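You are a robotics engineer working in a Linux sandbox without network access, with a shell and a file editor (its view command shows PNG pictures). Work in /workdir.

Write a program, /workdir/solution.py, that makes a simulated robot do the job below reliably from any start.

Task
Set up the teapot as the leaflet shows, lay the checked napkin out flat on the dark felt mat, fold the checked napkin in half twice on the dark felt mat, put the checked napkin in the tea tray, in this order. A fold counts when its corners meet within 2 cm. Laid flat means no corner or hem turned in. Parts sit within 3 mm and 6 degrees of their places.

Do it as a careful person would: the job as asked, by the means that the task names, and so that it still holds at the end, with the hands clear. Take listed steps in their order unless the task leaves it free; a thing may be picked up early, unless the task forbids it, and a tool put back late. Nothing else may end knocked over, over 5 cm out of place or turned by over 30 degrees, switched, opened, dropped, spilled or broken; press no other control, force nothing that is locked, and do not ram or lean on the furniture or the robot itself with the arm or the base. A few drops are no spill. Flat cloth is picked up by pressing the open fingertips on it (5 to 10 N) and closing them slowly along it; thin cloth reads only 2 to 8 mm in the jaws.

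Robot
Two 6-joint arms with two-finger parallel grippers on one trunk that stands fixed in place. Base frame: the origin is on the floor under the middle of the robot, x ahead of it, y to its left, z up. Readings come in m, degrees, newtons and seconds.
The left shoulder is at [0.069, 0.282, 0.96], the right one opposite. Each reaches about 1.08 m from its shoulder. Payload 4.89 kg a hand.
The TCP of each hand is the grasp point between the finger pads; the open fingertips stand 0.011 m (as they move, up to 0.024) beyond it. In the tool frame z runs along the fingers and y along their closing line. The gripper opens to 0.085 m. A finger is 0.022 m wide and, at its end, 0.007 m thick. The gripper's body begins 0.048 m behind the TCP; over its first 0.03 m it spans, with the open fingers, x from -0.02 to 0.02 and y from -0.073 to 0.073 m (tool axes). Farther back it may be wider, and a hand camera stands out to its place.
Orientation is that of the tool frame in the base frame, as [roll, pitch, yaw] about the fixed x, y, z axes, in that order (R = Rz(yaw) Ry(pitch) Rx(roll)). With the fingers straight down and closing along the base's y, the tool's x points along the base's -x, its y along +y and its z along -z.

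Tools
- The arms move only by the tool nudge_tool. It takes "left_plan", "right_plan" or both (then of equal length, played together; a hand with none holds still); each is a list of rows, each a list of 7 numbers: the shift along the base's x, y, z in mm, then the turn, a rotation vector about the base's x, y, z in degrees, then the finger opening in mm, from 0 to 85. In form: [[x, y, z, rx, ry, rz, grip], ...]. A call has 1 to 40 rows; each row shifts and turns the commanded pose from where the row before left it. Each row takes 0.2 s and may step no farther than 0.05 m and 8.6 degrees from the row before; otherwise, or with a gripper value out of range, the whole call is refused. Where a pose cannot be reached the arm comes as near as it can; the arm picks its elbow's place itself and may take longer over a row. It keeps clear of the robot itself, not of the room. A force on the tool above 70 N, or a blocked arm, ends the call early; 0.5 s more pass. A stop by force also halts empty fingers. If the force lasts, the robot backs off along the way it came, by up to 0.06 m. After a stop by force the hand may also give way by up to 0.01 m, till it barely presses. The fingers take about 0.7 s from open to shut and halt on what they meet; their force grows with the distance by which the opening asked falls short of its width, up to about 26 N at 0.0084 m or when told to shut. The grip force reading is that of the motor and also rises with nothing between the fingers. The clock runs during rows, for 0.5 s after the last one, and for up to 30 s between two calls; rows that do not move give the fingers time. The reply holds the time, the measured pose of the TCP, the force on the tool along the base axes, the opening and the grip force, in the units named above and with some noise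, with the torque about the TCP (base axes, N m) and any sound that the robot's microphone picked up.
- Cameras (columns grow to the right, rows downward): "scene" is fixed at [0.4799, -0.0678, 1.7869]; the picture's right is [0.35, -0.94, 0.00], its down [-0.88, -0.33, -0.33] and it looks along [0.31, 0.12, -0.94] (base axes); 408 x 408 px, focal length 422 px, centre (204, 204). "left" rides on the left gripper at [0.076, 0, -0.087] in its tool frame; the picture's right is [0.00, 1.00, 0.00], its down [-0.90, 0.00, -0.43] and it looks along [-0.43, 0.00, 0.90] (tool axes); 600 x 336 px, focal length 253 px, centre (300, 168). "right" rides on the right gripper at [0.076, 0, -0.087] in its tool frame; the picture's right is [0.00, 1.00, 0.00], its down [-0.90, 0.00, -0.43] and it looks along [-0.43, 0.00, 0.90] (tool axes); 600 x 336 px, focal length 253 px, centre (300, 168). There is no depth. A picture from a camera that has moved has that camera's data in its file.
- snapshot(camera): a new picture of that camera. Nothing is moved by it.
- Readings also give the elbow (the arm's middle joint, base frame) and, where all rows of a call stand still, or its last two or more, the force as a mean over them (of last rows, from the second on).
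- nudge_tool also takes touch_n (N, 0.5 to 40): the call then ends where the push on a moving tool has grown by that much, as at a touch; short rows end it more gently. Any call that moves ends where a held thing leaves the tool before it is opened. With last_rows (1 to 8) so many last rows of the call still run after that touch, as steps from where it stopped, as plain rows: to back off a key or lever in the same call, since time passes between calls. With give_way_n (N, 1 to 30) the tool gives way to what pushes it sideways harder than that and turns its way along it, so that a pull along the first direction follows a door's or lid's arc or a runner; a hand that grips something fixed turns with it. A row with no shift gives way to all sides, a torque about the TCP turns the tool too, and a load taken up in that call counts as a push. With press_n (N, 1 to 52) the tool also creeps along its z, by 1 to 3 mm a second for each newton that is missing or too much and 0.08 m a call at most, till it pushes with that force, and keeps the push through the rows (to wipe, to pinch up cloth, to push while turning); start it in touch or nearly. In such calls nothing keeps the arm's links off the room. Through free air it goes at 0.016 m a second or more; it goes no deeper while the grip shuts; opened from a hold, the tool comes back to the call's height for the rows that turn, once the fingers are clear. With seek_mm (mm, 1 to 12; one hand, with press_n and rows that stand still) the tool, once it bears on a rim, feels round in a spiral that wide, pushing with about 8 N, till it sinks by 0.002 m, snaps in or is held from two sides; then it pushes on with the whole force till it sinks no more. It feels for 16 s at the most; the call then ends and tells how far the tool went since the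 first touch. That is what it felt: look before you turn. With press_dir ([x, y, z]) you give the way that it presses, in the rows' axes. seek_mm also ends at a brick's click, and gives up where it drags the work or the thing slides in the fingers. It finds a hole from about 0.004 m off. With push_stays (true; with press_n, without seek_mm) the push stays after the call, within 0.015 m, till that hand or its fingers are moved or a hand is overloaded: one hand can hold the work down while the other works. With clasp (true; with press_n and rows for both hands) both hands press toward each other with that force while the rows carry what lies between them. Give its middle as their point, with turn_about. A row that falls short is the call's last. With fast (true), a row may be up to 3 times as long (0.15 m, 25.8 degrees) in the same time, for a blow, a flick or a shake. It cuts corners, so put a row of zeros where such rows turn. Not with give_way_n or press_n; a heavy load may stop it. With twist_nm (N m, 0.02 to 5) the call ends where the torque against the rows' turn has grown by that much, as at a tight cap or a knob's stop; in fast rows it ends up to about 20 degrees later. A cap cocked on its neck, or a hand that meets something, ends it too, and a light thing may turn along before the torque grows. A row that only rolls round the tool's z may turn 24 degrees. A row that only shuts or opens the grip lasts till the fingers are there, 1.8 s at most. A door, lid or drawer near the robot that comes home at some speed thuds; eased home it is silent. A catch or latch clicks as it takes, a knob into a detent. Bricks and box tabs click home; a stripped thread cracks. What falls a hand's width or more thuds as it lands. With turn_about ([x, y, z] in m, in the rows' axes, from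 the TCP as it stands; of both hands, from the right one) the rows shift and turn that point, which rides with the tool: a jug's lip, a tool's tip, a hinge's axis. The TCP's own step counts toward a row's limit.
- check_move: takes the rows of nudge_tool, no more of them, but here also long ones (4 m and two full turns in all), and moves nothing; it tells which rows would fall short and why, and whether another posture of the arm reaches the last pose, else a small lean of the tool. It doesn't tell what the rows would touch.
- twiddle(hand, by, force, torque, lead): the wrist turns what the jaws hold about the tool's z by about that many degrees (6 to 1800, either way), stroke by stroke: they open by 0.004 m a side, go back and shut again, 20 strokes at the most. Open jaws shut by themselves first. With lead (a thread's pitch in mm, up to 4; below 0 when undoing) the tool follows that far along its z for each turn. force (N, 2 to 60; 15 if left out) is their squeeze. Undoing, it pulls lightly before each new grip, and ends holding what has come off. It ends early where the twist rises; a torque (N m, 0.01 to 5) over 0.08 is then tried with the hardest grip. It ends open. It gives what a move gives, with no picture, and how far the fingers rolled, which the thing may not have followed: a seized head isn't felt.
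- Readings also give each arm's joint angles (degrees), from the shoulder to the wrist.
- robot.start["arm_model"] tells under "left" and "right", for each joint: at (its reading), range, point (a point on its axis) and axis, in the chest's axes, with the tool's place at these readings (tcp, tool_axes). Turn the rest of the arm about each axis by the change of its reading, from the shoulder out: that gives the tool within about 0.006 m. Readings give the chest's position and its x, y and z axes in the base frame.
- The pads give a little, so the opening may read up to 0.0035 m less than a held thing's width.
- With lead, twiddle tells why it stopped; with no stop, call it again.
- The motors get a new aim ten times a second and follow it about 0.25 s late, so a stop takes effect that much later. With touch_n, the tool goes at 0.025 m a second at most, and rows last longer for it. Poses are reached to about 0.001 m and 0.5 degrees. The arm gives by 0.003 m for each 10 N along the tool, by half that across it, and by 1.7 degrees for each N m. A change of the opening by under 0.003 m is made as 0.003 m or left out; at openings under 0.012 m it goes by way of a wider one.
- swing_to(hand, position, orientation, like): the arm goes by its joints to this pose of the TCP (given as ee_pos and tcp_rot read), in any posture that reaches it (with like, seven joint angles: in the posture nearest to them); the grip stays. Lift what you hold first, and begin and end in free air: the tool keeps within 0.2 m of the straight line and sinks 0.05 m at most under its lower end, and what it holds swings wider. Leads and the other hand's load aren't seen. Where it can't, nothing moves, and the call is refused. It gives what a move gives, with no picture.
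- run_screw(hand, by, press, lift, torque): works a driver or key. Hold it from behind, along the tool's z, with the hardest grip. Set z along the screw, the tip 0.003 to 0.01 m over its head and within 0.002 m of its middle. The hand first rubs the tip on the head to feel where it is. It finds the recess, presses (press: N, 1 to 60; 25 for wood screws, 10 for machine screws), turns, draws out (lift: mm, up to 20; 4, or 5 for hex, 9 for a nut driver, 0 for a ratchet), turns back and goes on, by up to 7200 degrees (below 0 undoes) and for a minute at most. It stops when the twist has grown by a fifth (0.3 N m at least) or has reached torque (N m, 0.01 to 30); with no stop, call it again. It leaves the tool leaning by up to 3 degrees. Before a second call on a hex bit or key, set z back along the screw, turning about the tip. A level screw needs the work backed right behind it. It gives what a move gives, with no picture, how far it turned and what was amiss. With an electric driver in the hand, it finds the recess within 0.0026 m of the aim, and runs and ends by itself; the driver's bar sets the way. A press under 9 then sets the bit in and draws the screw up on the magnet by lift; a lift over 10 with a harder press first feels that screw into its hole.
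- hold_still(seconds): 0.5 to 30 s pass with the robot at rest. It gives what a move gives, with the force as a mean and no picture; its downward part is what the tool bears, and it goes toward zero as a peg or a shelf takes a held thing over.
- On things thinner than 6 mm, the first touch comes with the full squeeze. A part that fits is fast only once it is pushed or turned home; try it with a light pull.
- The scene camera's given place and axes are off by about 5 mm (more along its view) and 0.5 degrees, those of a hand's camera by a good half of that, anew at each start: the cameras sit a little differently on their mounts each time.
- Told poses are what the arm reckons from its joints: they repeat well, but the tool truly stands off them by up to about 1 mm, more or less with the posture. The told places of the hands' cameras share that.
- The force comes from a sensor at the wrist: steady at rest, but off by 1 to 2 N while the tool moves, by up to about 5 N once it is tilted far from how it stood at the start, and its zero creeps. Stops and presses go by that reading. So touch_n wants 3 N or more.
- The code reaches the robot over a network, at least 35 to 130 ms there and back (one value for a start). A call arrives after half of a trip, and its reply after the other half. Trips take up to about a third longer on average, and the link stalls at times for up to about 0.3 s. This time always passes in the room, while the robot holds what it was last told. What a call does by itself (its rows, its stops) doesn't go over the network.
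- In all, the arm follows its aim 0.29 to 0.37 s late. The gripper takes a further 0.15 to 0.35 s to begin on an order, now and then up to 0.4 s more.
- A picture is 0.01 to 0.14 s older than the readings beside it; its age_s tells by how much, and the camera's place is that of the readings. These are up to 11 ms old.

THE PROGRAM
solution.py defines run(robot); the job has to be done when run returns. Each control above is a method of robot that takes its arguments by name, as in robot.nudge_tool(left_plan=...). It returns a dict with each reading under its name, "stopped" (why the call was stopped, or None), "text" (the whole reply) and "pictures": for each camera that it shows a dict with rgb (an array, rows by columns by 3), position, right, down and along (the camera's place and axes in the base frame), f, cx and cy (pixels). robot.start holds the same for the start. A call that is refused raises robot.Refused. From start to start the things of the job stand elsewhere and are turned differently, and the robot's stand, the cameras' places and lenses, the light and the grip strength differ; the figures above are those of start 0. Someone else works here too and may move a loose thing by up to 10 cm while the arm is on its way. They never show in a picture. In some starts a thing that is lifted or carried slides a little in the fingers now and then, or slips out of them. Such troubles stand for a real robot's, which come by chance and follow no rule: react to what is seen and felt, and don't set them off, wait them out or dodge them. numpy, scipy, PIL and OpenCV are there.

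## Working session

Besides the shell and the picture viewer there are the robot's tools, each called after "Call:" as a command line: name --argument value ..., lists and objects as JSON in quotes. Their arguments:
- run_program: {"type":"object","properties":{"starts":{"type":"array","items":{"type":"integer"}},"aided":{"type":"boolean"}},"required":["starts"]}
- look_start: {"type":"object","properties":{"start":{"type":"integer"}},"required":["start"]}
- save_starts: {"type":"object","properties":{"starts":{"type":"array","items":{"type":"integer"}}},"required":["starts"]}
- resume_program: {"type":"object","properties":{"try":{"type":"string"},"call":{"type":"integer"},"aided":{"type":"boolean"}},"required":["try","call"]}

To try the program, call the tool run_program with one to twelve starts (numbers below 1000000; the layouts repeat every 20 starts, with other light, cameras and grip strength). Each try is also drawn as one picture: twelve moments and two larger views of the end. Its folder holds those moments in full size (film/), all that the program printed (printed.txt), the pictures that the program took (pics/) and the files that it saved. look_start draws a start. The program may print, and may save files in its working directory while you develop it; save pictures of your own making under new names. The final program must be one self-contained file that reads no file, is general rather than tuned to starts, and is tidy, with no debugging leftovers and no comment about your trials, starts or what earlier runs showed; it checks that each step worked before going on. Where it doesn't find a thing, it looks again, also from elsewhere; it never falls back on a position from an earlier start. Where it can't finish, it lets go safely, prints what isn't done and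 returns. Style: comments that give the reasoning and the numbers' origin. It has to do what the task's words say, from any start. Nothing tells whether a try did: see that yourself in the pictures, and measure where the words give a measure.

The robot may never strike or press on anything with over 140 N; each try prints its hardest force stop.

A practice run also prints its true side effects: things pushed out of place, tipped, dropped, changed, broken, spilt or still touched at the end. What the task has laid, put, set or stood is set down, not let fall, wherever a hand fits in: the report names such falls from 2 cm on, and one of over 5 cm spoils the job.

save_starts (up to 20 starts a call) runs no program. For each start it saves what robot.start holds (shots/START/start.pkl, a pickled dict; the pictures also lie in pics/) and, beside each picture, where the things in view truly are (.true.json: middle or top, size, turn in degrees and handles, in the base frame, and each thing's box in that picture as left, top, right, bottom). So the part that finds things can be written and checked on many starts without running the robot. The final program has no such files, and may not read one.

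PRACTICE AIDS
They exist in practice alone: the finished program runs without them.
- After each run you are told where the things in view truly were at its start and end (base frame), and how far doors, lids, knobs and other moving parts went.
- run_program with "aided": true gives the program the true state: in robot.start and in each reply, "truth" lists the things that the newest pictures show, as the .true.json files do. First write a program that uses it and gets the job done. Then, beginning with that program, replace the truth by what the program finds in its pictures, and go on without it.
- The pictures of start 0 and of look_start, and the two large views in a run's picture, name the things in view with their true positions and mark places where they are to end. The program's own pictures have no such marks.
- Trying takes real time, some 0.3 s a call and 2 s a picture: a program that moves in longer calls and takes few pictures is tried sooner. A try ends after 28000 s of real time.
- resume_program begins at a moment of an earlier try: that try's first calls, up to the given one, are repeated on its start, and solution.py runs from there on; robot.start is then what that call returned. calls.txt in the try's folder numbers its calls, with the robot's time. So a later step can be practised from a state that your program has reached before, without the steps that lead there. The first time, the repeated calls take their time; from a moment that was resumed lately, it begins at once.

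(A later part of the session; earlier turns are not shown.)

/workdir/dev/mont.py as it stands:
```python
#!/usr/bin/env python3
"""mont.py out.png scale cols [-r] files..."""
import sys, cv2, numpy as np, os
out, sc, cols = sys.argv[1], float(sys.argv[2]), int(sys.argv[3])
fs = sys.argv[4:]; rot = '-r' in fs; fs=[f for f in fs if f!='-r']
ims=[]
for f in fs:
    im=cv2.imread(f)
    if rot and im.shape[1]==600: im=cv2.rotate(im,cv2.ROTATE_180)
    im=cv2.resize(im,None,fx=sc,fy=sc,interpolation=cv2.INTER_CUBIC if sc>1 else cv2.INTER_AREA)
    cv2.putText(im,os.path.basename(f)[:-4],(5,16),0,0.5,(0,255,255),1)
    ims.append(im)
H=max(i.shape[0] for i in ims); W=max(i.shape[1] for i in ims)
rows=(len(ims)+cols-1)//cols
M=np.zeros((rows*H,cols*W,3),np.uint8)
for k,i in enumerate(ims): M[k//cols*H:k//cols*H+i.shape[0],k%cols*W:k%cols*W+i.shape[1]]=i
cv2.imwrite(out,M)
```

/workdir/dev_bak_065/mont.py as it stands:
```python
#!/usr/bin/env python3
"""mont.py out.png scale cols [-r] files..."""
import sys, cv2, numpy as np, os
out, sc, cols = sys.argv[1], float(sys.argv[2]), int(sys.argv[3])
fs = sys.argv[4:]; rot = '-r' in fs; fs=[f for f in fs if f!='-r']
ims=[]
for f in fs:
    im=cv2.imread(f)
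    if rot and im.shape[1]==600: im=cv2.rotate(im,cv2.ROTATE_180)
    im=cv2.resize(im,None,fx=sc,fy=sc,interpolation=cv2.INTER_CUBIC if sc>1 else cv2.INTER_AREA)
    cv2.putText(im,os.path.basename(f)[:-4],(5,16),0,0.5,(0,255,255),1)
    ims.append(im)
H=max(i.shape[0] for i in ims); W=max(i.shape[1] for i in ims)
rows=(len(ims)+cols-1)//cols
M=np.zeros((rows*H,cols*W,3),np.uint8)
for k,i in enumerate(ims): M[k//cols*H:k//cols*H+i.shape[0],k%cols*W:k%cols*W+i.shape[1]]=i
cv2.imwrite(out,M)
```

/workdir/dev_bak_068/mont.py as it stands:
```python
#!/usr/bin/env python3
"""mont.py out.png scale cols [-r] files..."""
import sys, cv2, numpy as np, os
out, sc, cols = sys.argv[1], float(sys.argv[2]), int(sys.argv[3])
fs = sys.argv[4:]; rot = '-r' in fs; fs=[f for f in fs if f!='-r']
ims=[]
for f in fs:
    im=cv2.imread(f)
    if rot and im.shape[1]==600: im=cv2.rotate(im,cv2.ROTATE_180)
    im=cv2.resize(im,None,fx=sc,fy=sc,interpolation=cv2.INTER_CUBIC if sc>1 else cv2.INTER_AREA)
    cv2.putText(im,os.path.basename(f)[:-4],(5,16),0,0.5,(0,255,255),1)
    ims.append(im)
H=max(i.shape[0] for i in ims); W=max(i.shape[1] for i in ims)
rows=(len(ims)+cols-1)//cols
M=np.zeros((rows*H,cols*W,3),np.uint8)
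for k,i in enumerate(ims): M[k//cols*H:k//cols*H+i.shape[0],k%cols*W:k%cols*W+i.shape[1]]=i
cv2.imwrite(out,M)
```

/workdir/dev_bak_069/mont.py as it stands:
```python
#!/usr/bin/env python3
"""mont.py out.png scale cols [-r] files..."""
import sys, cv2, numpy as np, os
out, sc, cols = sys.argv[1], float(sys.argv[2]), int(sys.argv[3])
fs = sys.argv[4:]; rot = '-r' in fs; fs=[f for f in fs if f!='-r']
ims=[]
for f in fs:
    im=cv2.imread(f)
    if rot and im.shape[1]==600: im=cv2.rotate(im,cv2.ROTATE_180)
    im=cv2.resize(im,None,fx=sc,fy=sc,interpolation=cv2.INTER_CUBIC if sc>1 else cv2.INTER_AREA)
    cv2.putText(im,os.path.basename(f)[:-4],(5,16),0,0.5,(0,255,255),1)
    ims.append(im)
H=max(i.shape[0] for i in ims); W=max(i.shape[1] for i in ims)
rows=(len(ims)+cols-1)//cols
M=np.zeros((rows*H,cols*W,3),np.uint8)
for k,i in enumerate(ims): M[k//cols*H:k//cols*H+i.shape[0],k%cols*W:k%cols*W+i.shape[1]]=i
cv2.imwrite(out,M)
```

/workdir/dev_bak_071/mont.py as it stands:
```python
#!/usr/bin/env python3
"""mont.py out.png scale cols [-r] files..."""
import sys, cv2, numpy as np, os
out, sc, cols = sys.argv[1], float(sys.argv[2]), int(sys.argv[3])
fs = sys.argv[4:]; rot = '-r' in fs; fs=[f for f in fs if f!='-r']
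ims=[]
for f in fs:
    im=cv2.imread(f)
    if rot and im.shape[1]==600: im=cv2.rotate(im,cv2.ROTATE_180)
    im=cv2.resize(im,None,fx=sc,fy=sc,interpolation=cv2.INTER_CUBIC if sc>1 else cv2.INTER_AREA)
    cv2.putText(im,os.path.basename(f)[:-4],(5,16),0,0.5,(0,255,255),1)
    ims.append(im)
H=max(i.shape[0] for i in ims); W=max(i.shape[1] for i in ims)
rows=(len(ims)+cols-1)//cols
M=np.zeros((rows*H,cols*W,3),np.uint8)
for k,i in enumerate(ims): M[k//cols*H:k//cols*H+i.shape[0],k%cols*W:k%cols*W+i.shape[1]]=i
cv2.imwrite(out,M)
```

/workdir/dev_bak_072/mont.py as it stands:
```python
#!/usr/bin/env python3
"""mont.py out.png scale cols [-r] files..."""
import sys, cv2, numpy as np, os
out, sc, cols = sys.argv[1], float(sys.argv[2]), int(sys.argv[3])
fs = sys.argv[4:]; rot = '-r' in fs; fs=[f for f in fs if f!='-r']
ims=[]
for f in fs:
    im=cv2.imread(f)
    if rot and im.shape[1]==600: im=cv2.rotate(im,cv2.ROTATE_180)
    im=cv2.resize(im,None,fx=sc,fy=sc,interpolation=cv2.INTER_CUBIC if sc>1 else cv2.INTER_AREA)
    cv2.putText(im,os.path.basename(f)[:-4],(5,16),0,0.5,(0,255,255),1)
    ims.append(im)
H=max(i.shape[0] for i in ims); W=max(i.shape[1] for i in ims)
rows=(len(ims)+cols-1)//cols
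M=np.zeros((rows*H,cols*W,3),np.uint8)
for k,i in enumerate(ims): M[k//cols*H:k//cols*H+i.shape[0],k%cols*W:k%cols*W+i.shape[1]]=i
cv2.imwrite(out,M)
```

```bash
cd /workdir/dev; cat p2_things.py; cat ../runs/075_start45/log.txt | head -80; ls ../runs/075_start45 ../runs/075_start45/pics | head -80
```

```text
# ---------------------------------------------------------------- the things and how to find them
# Sizes are in mm, measured in calibrated close-ups. A thing's frame has its origin in the
# middle of its foot and z up; the pot's x runs toward its handle.

def circle(radius, z, count=24):
    angle = np.arange(count) * 2 * np.pi / count
    return np.c_[radius * np.cos(angle), radius * np.sin(angle), np.full(count, z)] * MM


def rectangle(half_x, half_y, z):
    corners = np.array([(half_x, half_y, z), (-half_x, half_y, z), (-half_x, -half_y, z), (half_x, -half_y, z)])
    return np.stack([corners, np.roll(corners, -1, axis=0)], 1) * MM


def resampled(line, step):
    line = np.array(line, float)
    run = np.r_[0, np.cumsum(np.linalg.norm(np.diff(line, axis=0), axis=1))]
    return np.stack([np.interp(np.arange(step / 2, run[-1], step), run, column) for column in line.T], 1)


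def curve(corners):
    """A smooth (r, z) line through the corners, in steps of 0.05 mm."""
    r, z = np.array(corners, float).T
    heights = np.arange(z[0], z[-1], 0.05)
    return np.c_[CubicSpline(z, r)(heights), heights]


class Thing:
    """The shape and colours of something rigid.

    section: its cut through the axis as (r, z) corners; rings: circular edges (r, z);
    flanks: curved sides as (r, z) lines from the bottom up; tubes: (x, z, radius) lines;
    bars: straight edges; probes: (points, colour, wanted) for the rough search;
    posts: (x, y, radius, top) cylinders that enclose it, for clearance checks.
    """

    def __init__(self, name, probes, posts=(), section=None, rings=(), flanks=(), tubes=(), bars=None,
                 yaws=(0.0,), grid=3.0):
        self.name, self.probes, self.rings, self.bars, self.yaws = name, probes, rings, bars, yaws
        self.grid, self.posts = grid * MM, np.array(posts).reshape(-1, 4) * MM
        self.flanks = [curve(flank) * MM for flank in flanks]
        self.tubes = [resampled(tube, 3.5) * MM for tube in tubes]
        self.solid = np.zeros((200, 140), np.uint8)  # half-millimetre cells, z by r
        if section is not None:
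            cv2.fillPoly(self.solid, [np.round(np.array(section) * 2).astype(np.int32)], 1)
            self.solid = cv2.erode(self.solid, np.ones((3, 3)))
        self.turns = len(yaws) > 1

    def posts_at(self, pose):
        feet = pose.out(self.posts[:, :3] * (1, 1, 0))
        return np.c_[feet[:, :2], self.posts[:, 2], feet[:, 2] + self.posts[:, 3]]

    def blocks(self, points, eye):
        """Which points this thing hides from the eye, all in its own frame."""
        way = points[:, None] + unit(eye - points)[:, None] * np.arange(2, 120, 1.5)[:, None] * MM
        r, z = np.hypot(way[..., 0], way[..., 1]) * 2 / MM, way[..., 2] * 2 / MM
        inside = (z >= 0) & (self.solid[np.clip(z, 0, 199).astype(int), np.minimum(r, 139).astype(int)] > 0)
        for tube in self.tubes:
            for x, height, radius in tube[::2]:
                inside |= np.linalg.norm(way - (x, 0, height), axis=-1) < radius - 1 * MM
        return inside.any(1)

    def edges(self, eye):
        """Points and tangents of the edges and silhouettes that face the eye, in its own frame."""
        found = [] if self.bars is None else [segments(self.bars, int(np.clip(apart(*self.bars[0]) / (4 * MM), 4, 40)))]
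        for radius, z in self.rings:
            points = circle(radius, z, 48)
            found.append((points, unit(np.cross(UP, points))))
        for flank in self.flanks:
            dr, dz = unit(np.gradient(flank, axis=0)).T
            cosine = (flank[:, 0] + dr * (eye[2] - flank[:, 1]) / np.maximum(dz, 1e-3)) / apart(eye, (0, 0))
            real = np.abs(cosine) < 1
            for side in (1, -1) if real.any() else ():
                angle = np.radians(heading(eye)) + side * np.arccos(cosine[real])
                out = np.c_[np.cos(angle), np.sin(angle), 0 * angle]
                points = out * flank[real, :1] + UP * flank[real, 1:]
                tangents = unit(np.cross(out * dz[real, None] - UP * dr[real, None], eye - points))
                run = np.r_[0, np.cumsum(np.linalg.norm(np.diff(points, axis=0), axis=1))]
                spaced = np.unique(run // (3 * MM), return_index=True)[1]
                found.append((points[spaced], tangents[spaced]))
        for tube in self.tubes:
            middle = np.c_[tube[:, 0], 0 * tube[:, 0], tube[:, 1]]
            along = unit(np.gradient(middle, axis=0))
            found += [(middle + side * tube[:, 2:] * unit(np.cross(along, eye - middle)), along) for side in (1, -1)]
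        points, tangents = map(np.concatenate, zip(*found))
        seen = ~self.blocks(points, eye)
        return points[seen], tangents[seen]

    def outline(self, view, pose, others):
        """The edges that show in a picture; `others` are (thing, pose) pairs that may hide some."""
        points, tangents = self.edges(pose.into(view.camera.p))
        seen = view.shows(pose.out(points))
        for thing, place in others:
            seen &= ~thing.blocks(place.into(pose.out(points)), place.into(view.camera.p))
        return points[seen], tangents[seen]

    def fit(self, view, pose, spread, others=(), reaches=(4, 2.5, 1.5, 1.5)):
        """The highlight along a glazed tube passes for its edge, so several turns are tried."""
        turns = (0, -4, 4, -8, 8) if self.tubes and spread[5] else (0,)
        return max((fit_pose(view, lambda now: self.outline(view, now, others), pose @ upright((0, 0, 0), turn), spread, reaches)
                    for turn in turns), key=lambda fit: fit[1])

    def seek(self, view, poses, spread, others=()):
        """Fits from the first of the poses and, if that leaves doubt, from those others that
        have the most edges under them. Returns the best pose and its share, as fit_pose does."""
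        best, best_share = self.fit(view, poses[0], spread, others)
        points, tangents = self.outline(view, poses[0], others)
        if best_share < 0.85 and len(points):
            spots, along = np.array([(pose.out(points), tangents @ pose.R.T) for pose in poses]).swapaxes(0, 1)
            for index in np.argsort(-view.edge_strength(*view.normals(spots, along), 1.0).mean(1))[:24:4]:
                pose, share = self.fit(view, poses[index], spread, others)
                if share > best_share + 0.06:
                    best, best_share = pose, share
        return best, best_share

    def likeness(self, view, places, R):
        """0 to 1 for each of the places: how well the colours there fit this thing."""
        score = np.ones(len(places))
        for points, colour, wanted in self.probes:
            alive = np.flatnonzero(score > 0.08)
            score[score <= 0.08] = 0
            if len(alive):
                spots = places[alive, None] + points @ R.T
                if colour == "edge":
                    pixels, normals = view.normals(spots, np.cross(UP, points) @ R.T / MM / 25)
                    share = ramp(view.edge_strength(pixels, normals, 1.0).mean(1), 0.0, 0.6)
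                else:
                    share = view.sample(view.colour(colour), view.pixel(spots)).mean(1)
                score[alive] *= share if wanted else 1 - share
        return score

    def candidates(self, view, low, high, z, count=4):
        """The likeliest upright poses with the foot at height z, between the corners low and high."""
        x, y = np.meshgrid(np.arange(low[0], high[0], self.grid), np.arange(low[1], high[1], self.grid))
        places = np.c_[x.ravel(), y.ravel(), np.full(x.size, z)]
        first, colour, _ = self.probes[0]  # the first probe does not depend on the turn: a quick sieve
        places = places[view.sample(view.colour(colour), view.pixel(places[:, None] + first)).mean(1) > 0.3]
        scores = np.array([self.likeness(view, places, turned(yaw * UP)) for yaw in self.yaws])
        found = []
        while len(found) < count and scores.size and scores.max() > 0:
            turn, place = np.unravel_index(scores.argmax(), scores.shape)
            found.append((upright(places[place], self.yaws[turn]), scores.max()))
            scores[:, np.linalg.norm(places - places[place], axis=1) < 15 * MM] = 0
        return found


def all_round(points):
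    """The points and their copies at each quarter turn."""
    return np.concatenate([np.array(points) @ turned(yaw * UP).T for yaw in (0, 90, 180, 270)]) * MM


def spokes(radii, z, beside=0.0):
    """Points along the four arms of the cross, or that far beside them."""
    return all_round([(r, side * beside, z) for r in radii for side in ((1, -1) if beside else (0,))])


def line_points(*points):
    return np.array(points, float) * MM


WARMER = Thing("warmer",
               probes=[(circle(53, 44, 12), "blue", True), (circle(25, 30, 12), "blue", True),
                       (circle(80, 20), "blue", False), (circle(56, 44), "edge", True)],
               section=[(0, 0), (56, 0), (56, 44), (50, 44), (50, 6), (0, 6)], rings=[(55.9, 44), (49.8, 44)],
               flanks=[[(55.9, 6), (55.9, 42)]],
               bars=all_round([[(50.3, y, 44), (55.3, y, 44)] for y in (3.7, -3.7)]),  # the notches
               posts=[(*circle(53, 0, 48)[k, :2] / MM, 4, 44) for k in range(48)])
GLASS = Thing("tealight glass",
              probes=[(circle(14, 11, 8), "warm", True), (circle(21, 12, 16), "warm", True),
                      (circle(40, 6, 8)[::2], "white", False), (circle(23.4, 12), "edge", True)],
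              section=[(0, 0), (22, 0), (23.4, 2), (23.4, 13), (20.5, 13), (20.5, 3), (0, 3)],
              rings=[(23.4, 13), (20.5, 13), (23.4, 2.2), (20.5, 2.6)], flanks=[[(23.4, 2), (23.4, 13)]],
              posts=[(0, 0, 23.5, 13)])
TEALIGHT = Thing("tealight",
                 probes=[(circle(7, 16, 6), "white", True), (circle(15, 16, 12), "white", True),
                         (circle(27, 16, 16), "white", False), (circle(19, 16), "edge", True)],
                 section=[(0, 0), (19, 0), (19, 16), (0, 16)], rings=[(19, 16), (19, 0.5)],
                 flanks=[[(19, 1), (19, 15)]], posts=[(0, 0, 19, 16)])
CROSS = Thing("warmer cross",
              probes=[(circle(1, 14, 3), "line", True), (spokes((12, 20, 28), 14), "line", True),
                      (spokes((38, 46, 55), 14), "line", True), (spokes((22, 45), 14, 12), "line", False),
                      (spokes((72,), 14), "line", False)],
              bars=all_round([*([(6, y, 14), (59, y, 14)] for y in (2, -2)), [(60, -1, 14), (60, 1, 14)]]),
              posts=[(*p[:2] / MM, 5, 14) for p in spokes(range(0, 57, 8), 0)], yaws=np.arange(0, 90, 4.0), grid=2.0)
POT_SIDE = [(31.5, 2.4), (42.5, 8.4), (46.5, 16.4), (49.3, 27.4), (48.4, 38.4), (45.4, 50.4), (37.3, 62.4)]
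POT = Thing("teapot",
            probes=[(circle(38, 62, 12), "blue", True), (circle(14, 76, 8), "blue", False),
                    (circle(25, 76), "edge", True), (circle(110, 40, 12), "blue", False),
                    (line_points((58, 0, 60), (66, 0, 60), (74, 0, 58), (80, 0, 45)), "blue", True),
                    (line_points((-60, 0, 32), (-68, 0, 42), (-75, 0, 56), (-81, 0, 66)), "blue", True),
                    (line_points((68, 16, 60), (68, -16, 60), (-72, 18, 48), (-72, -18, 48)), "blue", False)],
            section=[(0, 0), *POT_SIDE, (30, 69), (28, 76), (25, 76), (25, 68), (45, 40), (40, 8), (0, 4)],
            rings=[(25, 76)], flanks=[POT_SIDE],
            tubes=[[(46, 58.2, 5.6), (66.8, 60.3, 5.6), (74.7, 56.6, 5.6), (78.4, 50.6, 5.6), (79.4, 35.9, 5.6),
                    (74.8, 26.5, 5.6), (69.8, 24, 5.6), (52, 20.9, 5.6)],
                   [(-53.4, 26.8, 9.1), (-66.2, 34.6, 7.8), (-69.5, 40.4, 7.2), (-73.7, 57.1, 5.8), (-83.8, 69.7, 4.9)]],
            posts=[(0, 0, 50, 50), (0, 0, 44, 62), (0, 0, 32, 76), (55, 0, 7, 65), (67, 0, 7, 65), (79, 0, 7, 62),
                   (-58, 0, 10, 42), (-70, 0, 8, 60), (-81, 0, 7, 75)], yaws=np.arange(0, 360, 6.0))
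INFUSER = Thing("tea infuser",
                probes=[(circle(24.5, 60, 12), "grey", True), (circle(12, 60, 8), "grey", True),
                        (circle(24.5, 60), "line", True), (circle(27.5, 60), "edge", True),
                        (circle(21.7, 60), "edge", True), (circle(38, 60, 12), "blue", False)],
                section=[(0, 0), (21, 0), (23.8, 3), (23.8, 50), (27.5, 50.5), (27.5, 60), (21.7, 60), (21.7, 4), (0, 4)],
                rings=[(27.5, 60.2), (21.7, 60.2), (27.5, 50.5), (23.8, 3)], flanks=[[(23.8, 4), (23.8, 48)]],
                posts=[(0, 0, 27.5, 60)], grid=2.0)
LID = Thing("teapot lid",
            probes=[(circle(10, 20, 6), "blue", True), (circle(22, 12, 12), "blue", True),
                    (circle(38, 10, 16), "blue", False), (circle(28, 10), "edge", True)],
            section=[(0, 0), (20, 0), (20, 6), (28, 7), (28, 10.3), (6.5, 16), (8.5, 28), (7, 33), (0, 33)],
            rings=[(28, 10.3)], flanks=[[(6.6, 17), (8.6, 27), (8.2, 31)]], posts=[(0, 0, 28, 14), (0, 0, 9, 33)])

MAT_HALF, MAT_THICK = 180.0, 3.0
MAT = Thing("felt mat",
            probes=[(circle(120, 0, 12), "felt", True), (segments(rectangle(168, 168, 0), 8)[0], "felt", True),
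                    (segments(rectangle(192, 192, 0), 8)[0], "felt", False)],
            bars=rectangle(MAT_HALF, MAT_HALF, 0), yaws=np.arange(-45, 45, 5.0), grid=8.0)
TRAY_FLOOR, TRAY_INSIDE = 6.0, np.array([186.0, 111.0])
TRAY = Thing("tea tray",
             probes=[(circle(60, 6, 12), "warm", True), (segments(rectangle(185, 110, 24), 8)[0], "warm", True),
                     (segments(rectangle(215, 138, 10), 8)[0], "warm", False)],
             bars=rectangle(194, 119, 21), yaws=np.arange(-90, 90, 5.0), grid=8.0,
             posts=[(*p[:2] / MM, 7, 24) for p in segments(rectangle(190, 115, 0), 36)[0]])


def colour_cast(view, mat):
    """The tint that a camera gives the grey felt."""
    x, y = np.meshgrid(*[np.linspace(-0.16, 0.16, 25)] * 2)
    points = mat.out(np.c_[x.ravel(), y.ravel(), 0 * x.ravel()])
    pixels = view.pixel(points[view.shows(points)])[None]
    return tuple(float(np.median(view.sample(tint, pixels))) + old for tint, old in zip(view.tint(), view.cast))
cal left 0.978 [ 0.0013  0.0018 -0.0041] [array([ 0.8295, -0.0305,  0.7421]), array([ 0.83  , -0.0307,  0.7421])] -0.039 0.025
cal right 0.961 [-0.0002  0.0003  0.0005] [array([ 0.8289, -0.0302,  0.7434]), array([ 0.8284, -0.0307,  0.7435])] -0.039 0.038
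measure warmer [ 0.971  -0.3607  0.7473] 0.0 0.159 0.922
warmer [ 0.9708 -0.3607  0.7475] 0.109 [0.566  0.1683]
measure tealight glass [ 0.6982 -0.1554  0.7441] -0.0 0.16 0.894
take tealight glass right 22.604 0 45.2 None
refit tealight glass [-0.5737 -0.2309  0.2319] [ 0.1532 -0.1726  0.    ] 0.932
refit tealight glass [ 0.0108  0.0265 -0.0022] [ 0.3283  0.061  -0.    ] 0.916
follow warmer [ 0.1399 -0.2733  0.    ] 0.047 0.907
insert tealight glass gap 0.151 tilt 0.24 slack 0.01
refit tealight glass [-0.1597  0.507   0.401 ] [-0.6429  0.3816  0.    ] 0.915
sits tealight glass [-0.2037 -0.1959  0.5493] 0 0.748
measure tealight [ 0.7285 -0.0842  0.7432] 0.0 0.396 0.886
take tealight right 11.724 5 37.2 None
refit tealight [-0.0048  0.2363 -0.0599] [ 1.3664  0.0592 -0.    ] 0.754
measure tealight None 0.55
measure tealight None 0.55
measure tealight None 0.55
measure tealight [ 0.8959 -0.2953  0.7458] -0.003 0.937 0.901
measure tealight None 0.55
measure tealight None 0.55
measure tealight None 0.55
measure tealight None 0.55
measure tealight [ 0.8962 -0.2955  0.7458] -0.003 0.859 0.838
measure tealight None 0.55
measure tealight None 0.55
measure tealight None 0.55
measure tealight [ 0.8967 -0.2945  0.7463] 0.003 0.84 0.902
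measure tealight None 0.55
measure tealight None 0.55
measure tealight None 0.55
measure tealight None 0.55
measure tealight [ 0.8963 -0.2952  0.7458] -0.001 0.666 0.926
measure tealight None 0.55
measure tealight None 0.55
measure tealight None 0.55
measure tealight None 0.55
measure tealight [ 0.896  -0.2951  0.7458] -0.005 1.065 0.912
measure tealight None 0.55
measure tealight None 0.55
measure tealight None 0.55
measure tealight None 0.55
measure tealight [ 0.8958 -0.2953  0.7458] -0.002 0.905 0.9
measure tealight None 0.55
measure tealight None 0.55
measure tealight None 0.55
measure tealight None 0.55
measure tealight [ 0.896  -0.2949  0.7457] -0.002 0.826 0.901
measure tealight None 0.55
measure tealight None 0.55
measure tealight None 0.55
measure tealight None 0.55
measure tealight [ 0.896  -0.2951  0.7456] -0.002 0.769 0.9
measure tealight None 0.55
STUCK Stuck('the tealight is not to be found')
../runs/075_start45:
calls.txt
film
film.png
log.txt
pics
printed.txt
solution.py

../runs/075_start45/pics:
000_left.json
000_left.png
000_right.json
000_right.png
000_scene.json
000_scene.png
002_scene.json
002_scene.png
004_left.json
004_left.png
007_left.json
007_left.png
011_right.json
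011_right.png
013_right.json
013_right.png
016_scene.json
016_scene.png
020_right.json
020_right.png
023_scene.json
023_scene.png
027_right.json
027_right.png
036_right.json
036_right.png
039_right.json
039_right.png
050_right.json
050_right.png
052_scene.json
052_scene.png
056_right.json
056_right.png
065_right.json
065_right.png
073_scene.json
073_scene.png
075_right.json
075_right.png
078_right.json
078_right.png
082_right.json
082_right.png
084_right.json
084_right.png
088_right.json
088_right.png
090_scene.json
090_scene.png
092_right.json
092_right.png
094_right.json
094_right.png
098_right.json
098_right.png
100_right.json
100_right.png
104_right.json
104_right.png
106_scene.json
106_scene.png
108_right.json
108_right.png
110_right.json
110_right.png
114_right.json
114_right.png
117_right.json
117_right.png
```

```bash
cd /workdir/runs/075_start45; cat printed.txt | tail -30; sed -n 50,100p calls.txt | cut -c1-220; python ../../dev/mont.py /workdir/v/a.png 1 3 pics/056_right.png pics/065_right.png pics/073_scene.png pics/075_right.png pics/088_right.png pics/090_scene.png
```

```text
STUCK Stuck('the tealight is not to be found')
50 90.8 s nudge_tool
51 93.2 s nudge_tool
52 94.5 s nudge_tool
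53 94.6 s snapshot
54 104.4 s nudge_tool
55 105.7 s nudge_tool
56 107.0 s nudge_tool
57 108.4 s nudge_tool
58 112.6 s nudge_tool
59 112.7 s snapshot
60 116.2 s nudge_tool
61 116.4 s snapshot
62 119.1 s nudge_tool
63 119.2 s snapshot
64 123.7 s nudge_tool
65 127.0 s nudge_tool
66 127.1 s snapshot
67 128.9 s nudge_tool
68 129.0 s snapshot
69 132.1 s nudge_tool
70 134.8 s nudge_tool
71 134.9 s snapshot
72 138.3 s nudge_tool
73 138.4 s snapshot
74 142.7 s nudge_tool
75 142.8 s snapshot
76 145.5 s nudge_tool
77 145.6 s snapshot
78 150.2 s nudge_tool
79 153.4 s nudge_tool
80 153.5 s snapshot
81 155.4 s nudge_tool
82 155.5 s snapshot
83 157.6 s nudge_tool
84 160.4 s nudge_tool
85 160.5 s snapshot
86 164.1 s nudge_tool
87 164.2 s snapshot
88 167.8 s nudge_tool
89 167.9 s snapshot
90 169.8 s nudge_tool
91 169.9 s snapshot
92 174.4 s nudge_tool
93 177.6 s nudge_tool
94 177.8 s snapshot
95 179.5 s nudge_tool
96 182.3 s nudge_tool
97 182.4 s snapshot
98 186.7 s nudge_tool
99 186.8 s snapshot
100 190.3 s nudge_tool
```

View /workdir/v/a.png

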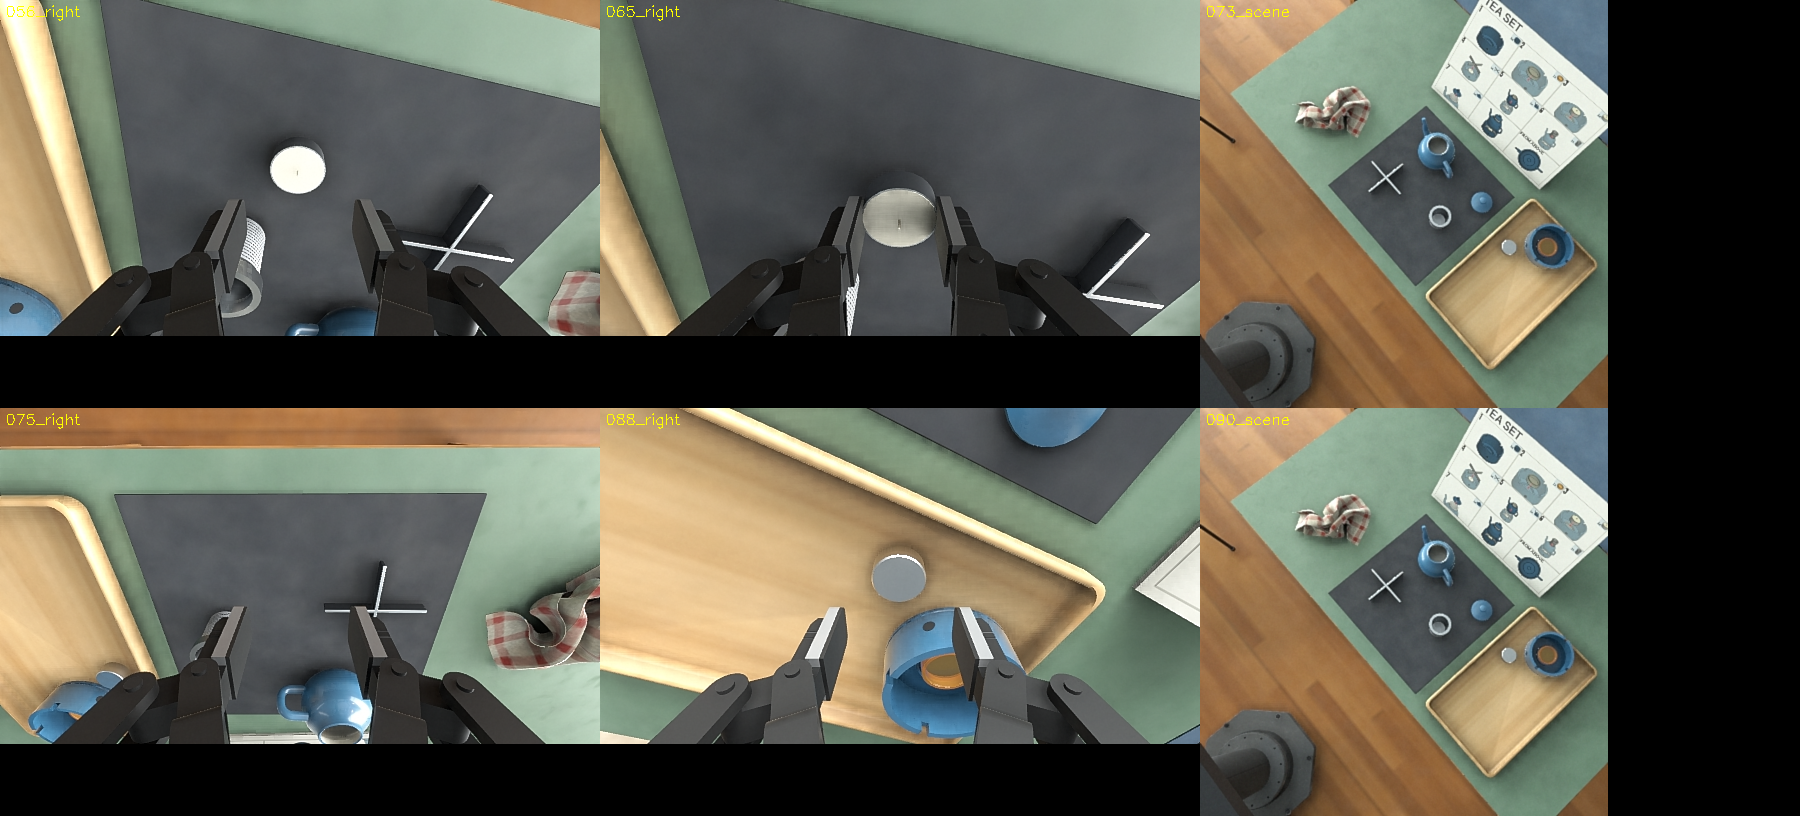

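```bash
cd /workdir/dev; ls ../runs | grep -E "^07[25]" | tr '\n' ' '; echo; cat brief.py; python brief.py 075 $(ls ../runs | grep ^075 | sed 's/.*start//') 2>&1 | cut -c1-200 | head -220
```

```text
072_start25 072_start30 072_start31 072_start32 072_start34 072_start36 072_start37 072_start38 072_start39 072_start42 072_start44 072_start49 075_start40 075_start43 075_start45 075_start46 075_start47 075_start48 075_start50 075_start51 075_start53 075_start54 075_start55 075_start64 
import sys,re,ast,numpy as np,glob
run=sys.argv[1]
for s in sys.argv[2:]:
    out=[];K=None;n=''
    for l in open(f'/workdir/runs/{run}_start{s}/log.txt'):
        l=l.strip()
        m=re.match(r'(\d+)(\w+) t ([\d.]+) .*?K (\[\[.*?\]\])',l)
        if m: n=m[1];K=np.array(ast.literal_eval(m[4]));t=float(m[3]); 
        if m and m[2] in('f2no',): out.append('f2no')
        if l.startswith('flat?'):
            w=l.split(); b=re.findall(r'\[.*?\]',l); out.append(f'[{n}]{w[1]}/{int(float(w[2])*1000)}{"" if w[3]=="True" else "OUT"}b{b[1].replace(" ","")}')
        elif l.startswith('folded?'):
            h=re.findall(r'[\d.]+',l); D=np.linalg.norm(K[:,None]-K,axis=2)
            d=np.sort(D,1)[:,1].max() if D.max()>150 else D.max()
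            out.append(f'F[{n}]{float(h[0])*1000:.0f}x{float(h[1])*1000:.0f}=>{d:.0f}(z{K[:,2].max()-744})')
        elif l.startswith('shut'): out.append('s'+'+'.join(x[0]+y for x,y in re.findall(r"'(\w+)', ([\d.]+)",l)))
        elif l.startswith('short'): out.append('sh'+','.join('%.0f'%float(x) for x in re.findall(r'-?[\d.]+',l)[:2])+'c'+l.split()[-1])
        elif l.startswith('NIP'): out.append(l.replace(' ','_'))
        elif l.startswith('tip '): out.append('tip'+l.split()[1])
        elif l.startswith('kite'): out.append('kite'+l.split()[1])
        elif l.startswith(('lost','REACH','STUCK','starting','ALL','TEA')): out.append('<'+l[:60].replace('starting on the napkin again','AGAIN')+'>')
    print(s,':',' '.join(out))
40 : <TEA DONE 395.9> sl2.4 kite0.332 sr2.0 tip0.24 sl2.0 [11]0.837/19OUTb[0,11,0,0] [11]0.837/19OUTb[0,11,0,0] [12]0.961/7b[0,12,0,0] [13]0.975/7b[0,3,0,0] sl2.0+r2.0 F[15]141x282=>7(z7) sr1.5+l1.2 F
43 : <TEA DONE 325.1> sl2.3 kite0.345 sr2.0 tip0.237 sl5.3 sl2.0 [12]0.787/36b[2,1,0,0] [12]0.787/36b[2,1,0,0] [13]0.965/7b[1,1,0,0] [14]0.969/6b[1,1,0,0] sl2.0+r2.0 F[17]142x282=>5(z4) sr2.0+l3.3 F[2
45 : <STUCK Stuck('the tealight is not to be found')>
46 : <TEA DONE 424.4> sl2.1 kite0.336 sr2.1 tip0.24 sl2.1 [11]0.829/16OUTb[0,0,0,0] [11]0.829/16OUTb[0,0,0,0] [12]0.968/8b[0,0,0,0] [13]0.968/8b[0,0,1,0] sl2.1+r2.1 F[15]140x284=>8(z5) sr0.0+l3.6 f2no
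47 : <TEA DONE 338.0> sl2.4 kite0.319 sr2.0 tip0.243 sl2.0 [11]0.839/29b[0,7,0,0] [11]0.839/29b[0,7,0,0] [12]0.956/5b[0,8,0,0] [13]0.957/5b[0,3,0,0] sl2.0+r2.0 F[15]140x281=>12(z10) sr2.4+l0.0 f2no F[
48 : <TEA DONE 334.0> sl2.4 kite0.332 sr2.0 tip0.243 sl2.0 [11]0.838/22b[0,8,0,0] [11]0.838/22b[0,8,0,0] [12]0.958/6b[0,12,0,0] [13]0.964/6b[0,5,0,0] sl2.0+r2.0 F[15]140x284=>11(z8) sr1.6+l2.4 F[21]14
50 : <TEA DONE 325.7> sl2.3 kite0.351 sr2.0 tip0.244 sl2.0 [11]0.817/22b[0,12,0,0] [11]0.817/22b[0,12,0,0] [12]0.945/10b[0,12,0,0] [12]0.945/10b[0,12,0,0] [13]0.958/8b[0,12,4,0] [14]0.962/8b[0,5,5,1] 
51 : <TEA DONE 375.0> sl2.4 kite0.339 sr1.9 tip0.242 sl1.9 [11]0.848/23OUTb[0,12,0,0] [11]0.848/23OUTb[0,12,0,0] [12]0.959/9b[0,12,0,0] [13]0.962/9b[0,4,0,0] sl1.9+r1.9 F[15]141x282=>11(z9) sr1.6+l4.1
53 : <TEA DONE 340.7> sl2.4 kite0.308 sr2.4 tip0.217 sl1.9 [11]0.721/41b[2,10,0,3] [11]0.721/41b[2,10,0,3] [12]0.972/7b[3,11,0,2] [13]0.973/5b[3,5,0,1] sl2.4+r1.9 F[15]140x280=>2(z1) sr1.7+l2.9 F[21]1
54 : <TEA DONE 319.0> sl2.0 kite0.346 sr2.0 tip0.242 sl2.0 [11]0.853/37b[0,0,0,0] [11]0.853/37b[0,0,0,0] [12]0.949/16b[0,0,0,0] [12]0.949/16b[0,0,0,0] [13]0.959/11b[0,0,0,0] [14]0.959/11b[0,0,0,2] sl2
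55 : <TEA DONE 392.4> sl1.9 kite0.323 sr2.5 tip0.209 sl1.9 [11]0.672/43OUTb[2,4,0,4] [11]0.672/43OUTb[2,4,0,4] [12]0.878/21b[0,2,0,9] [12]0.878/21b[0,2,0,9] [13]0.93/20b[0,1,1,0] [13]0.93/20b[0,1,1,0]
64 : <TEA DONE 320.2> sl2.5 kite0.295 sr2.8 tip0.229 sl0.8 sl0.0 sl2.0 [13]0.725/40b[0,0,0,0] [13]0.725/40b[0,0,0,0] [14]0.948/7b[0,1,17,0] [14]0.948/7b[0,1,17,0] [15]0.956/5b[0,0,12,0] [16]0.956/4b[0
```

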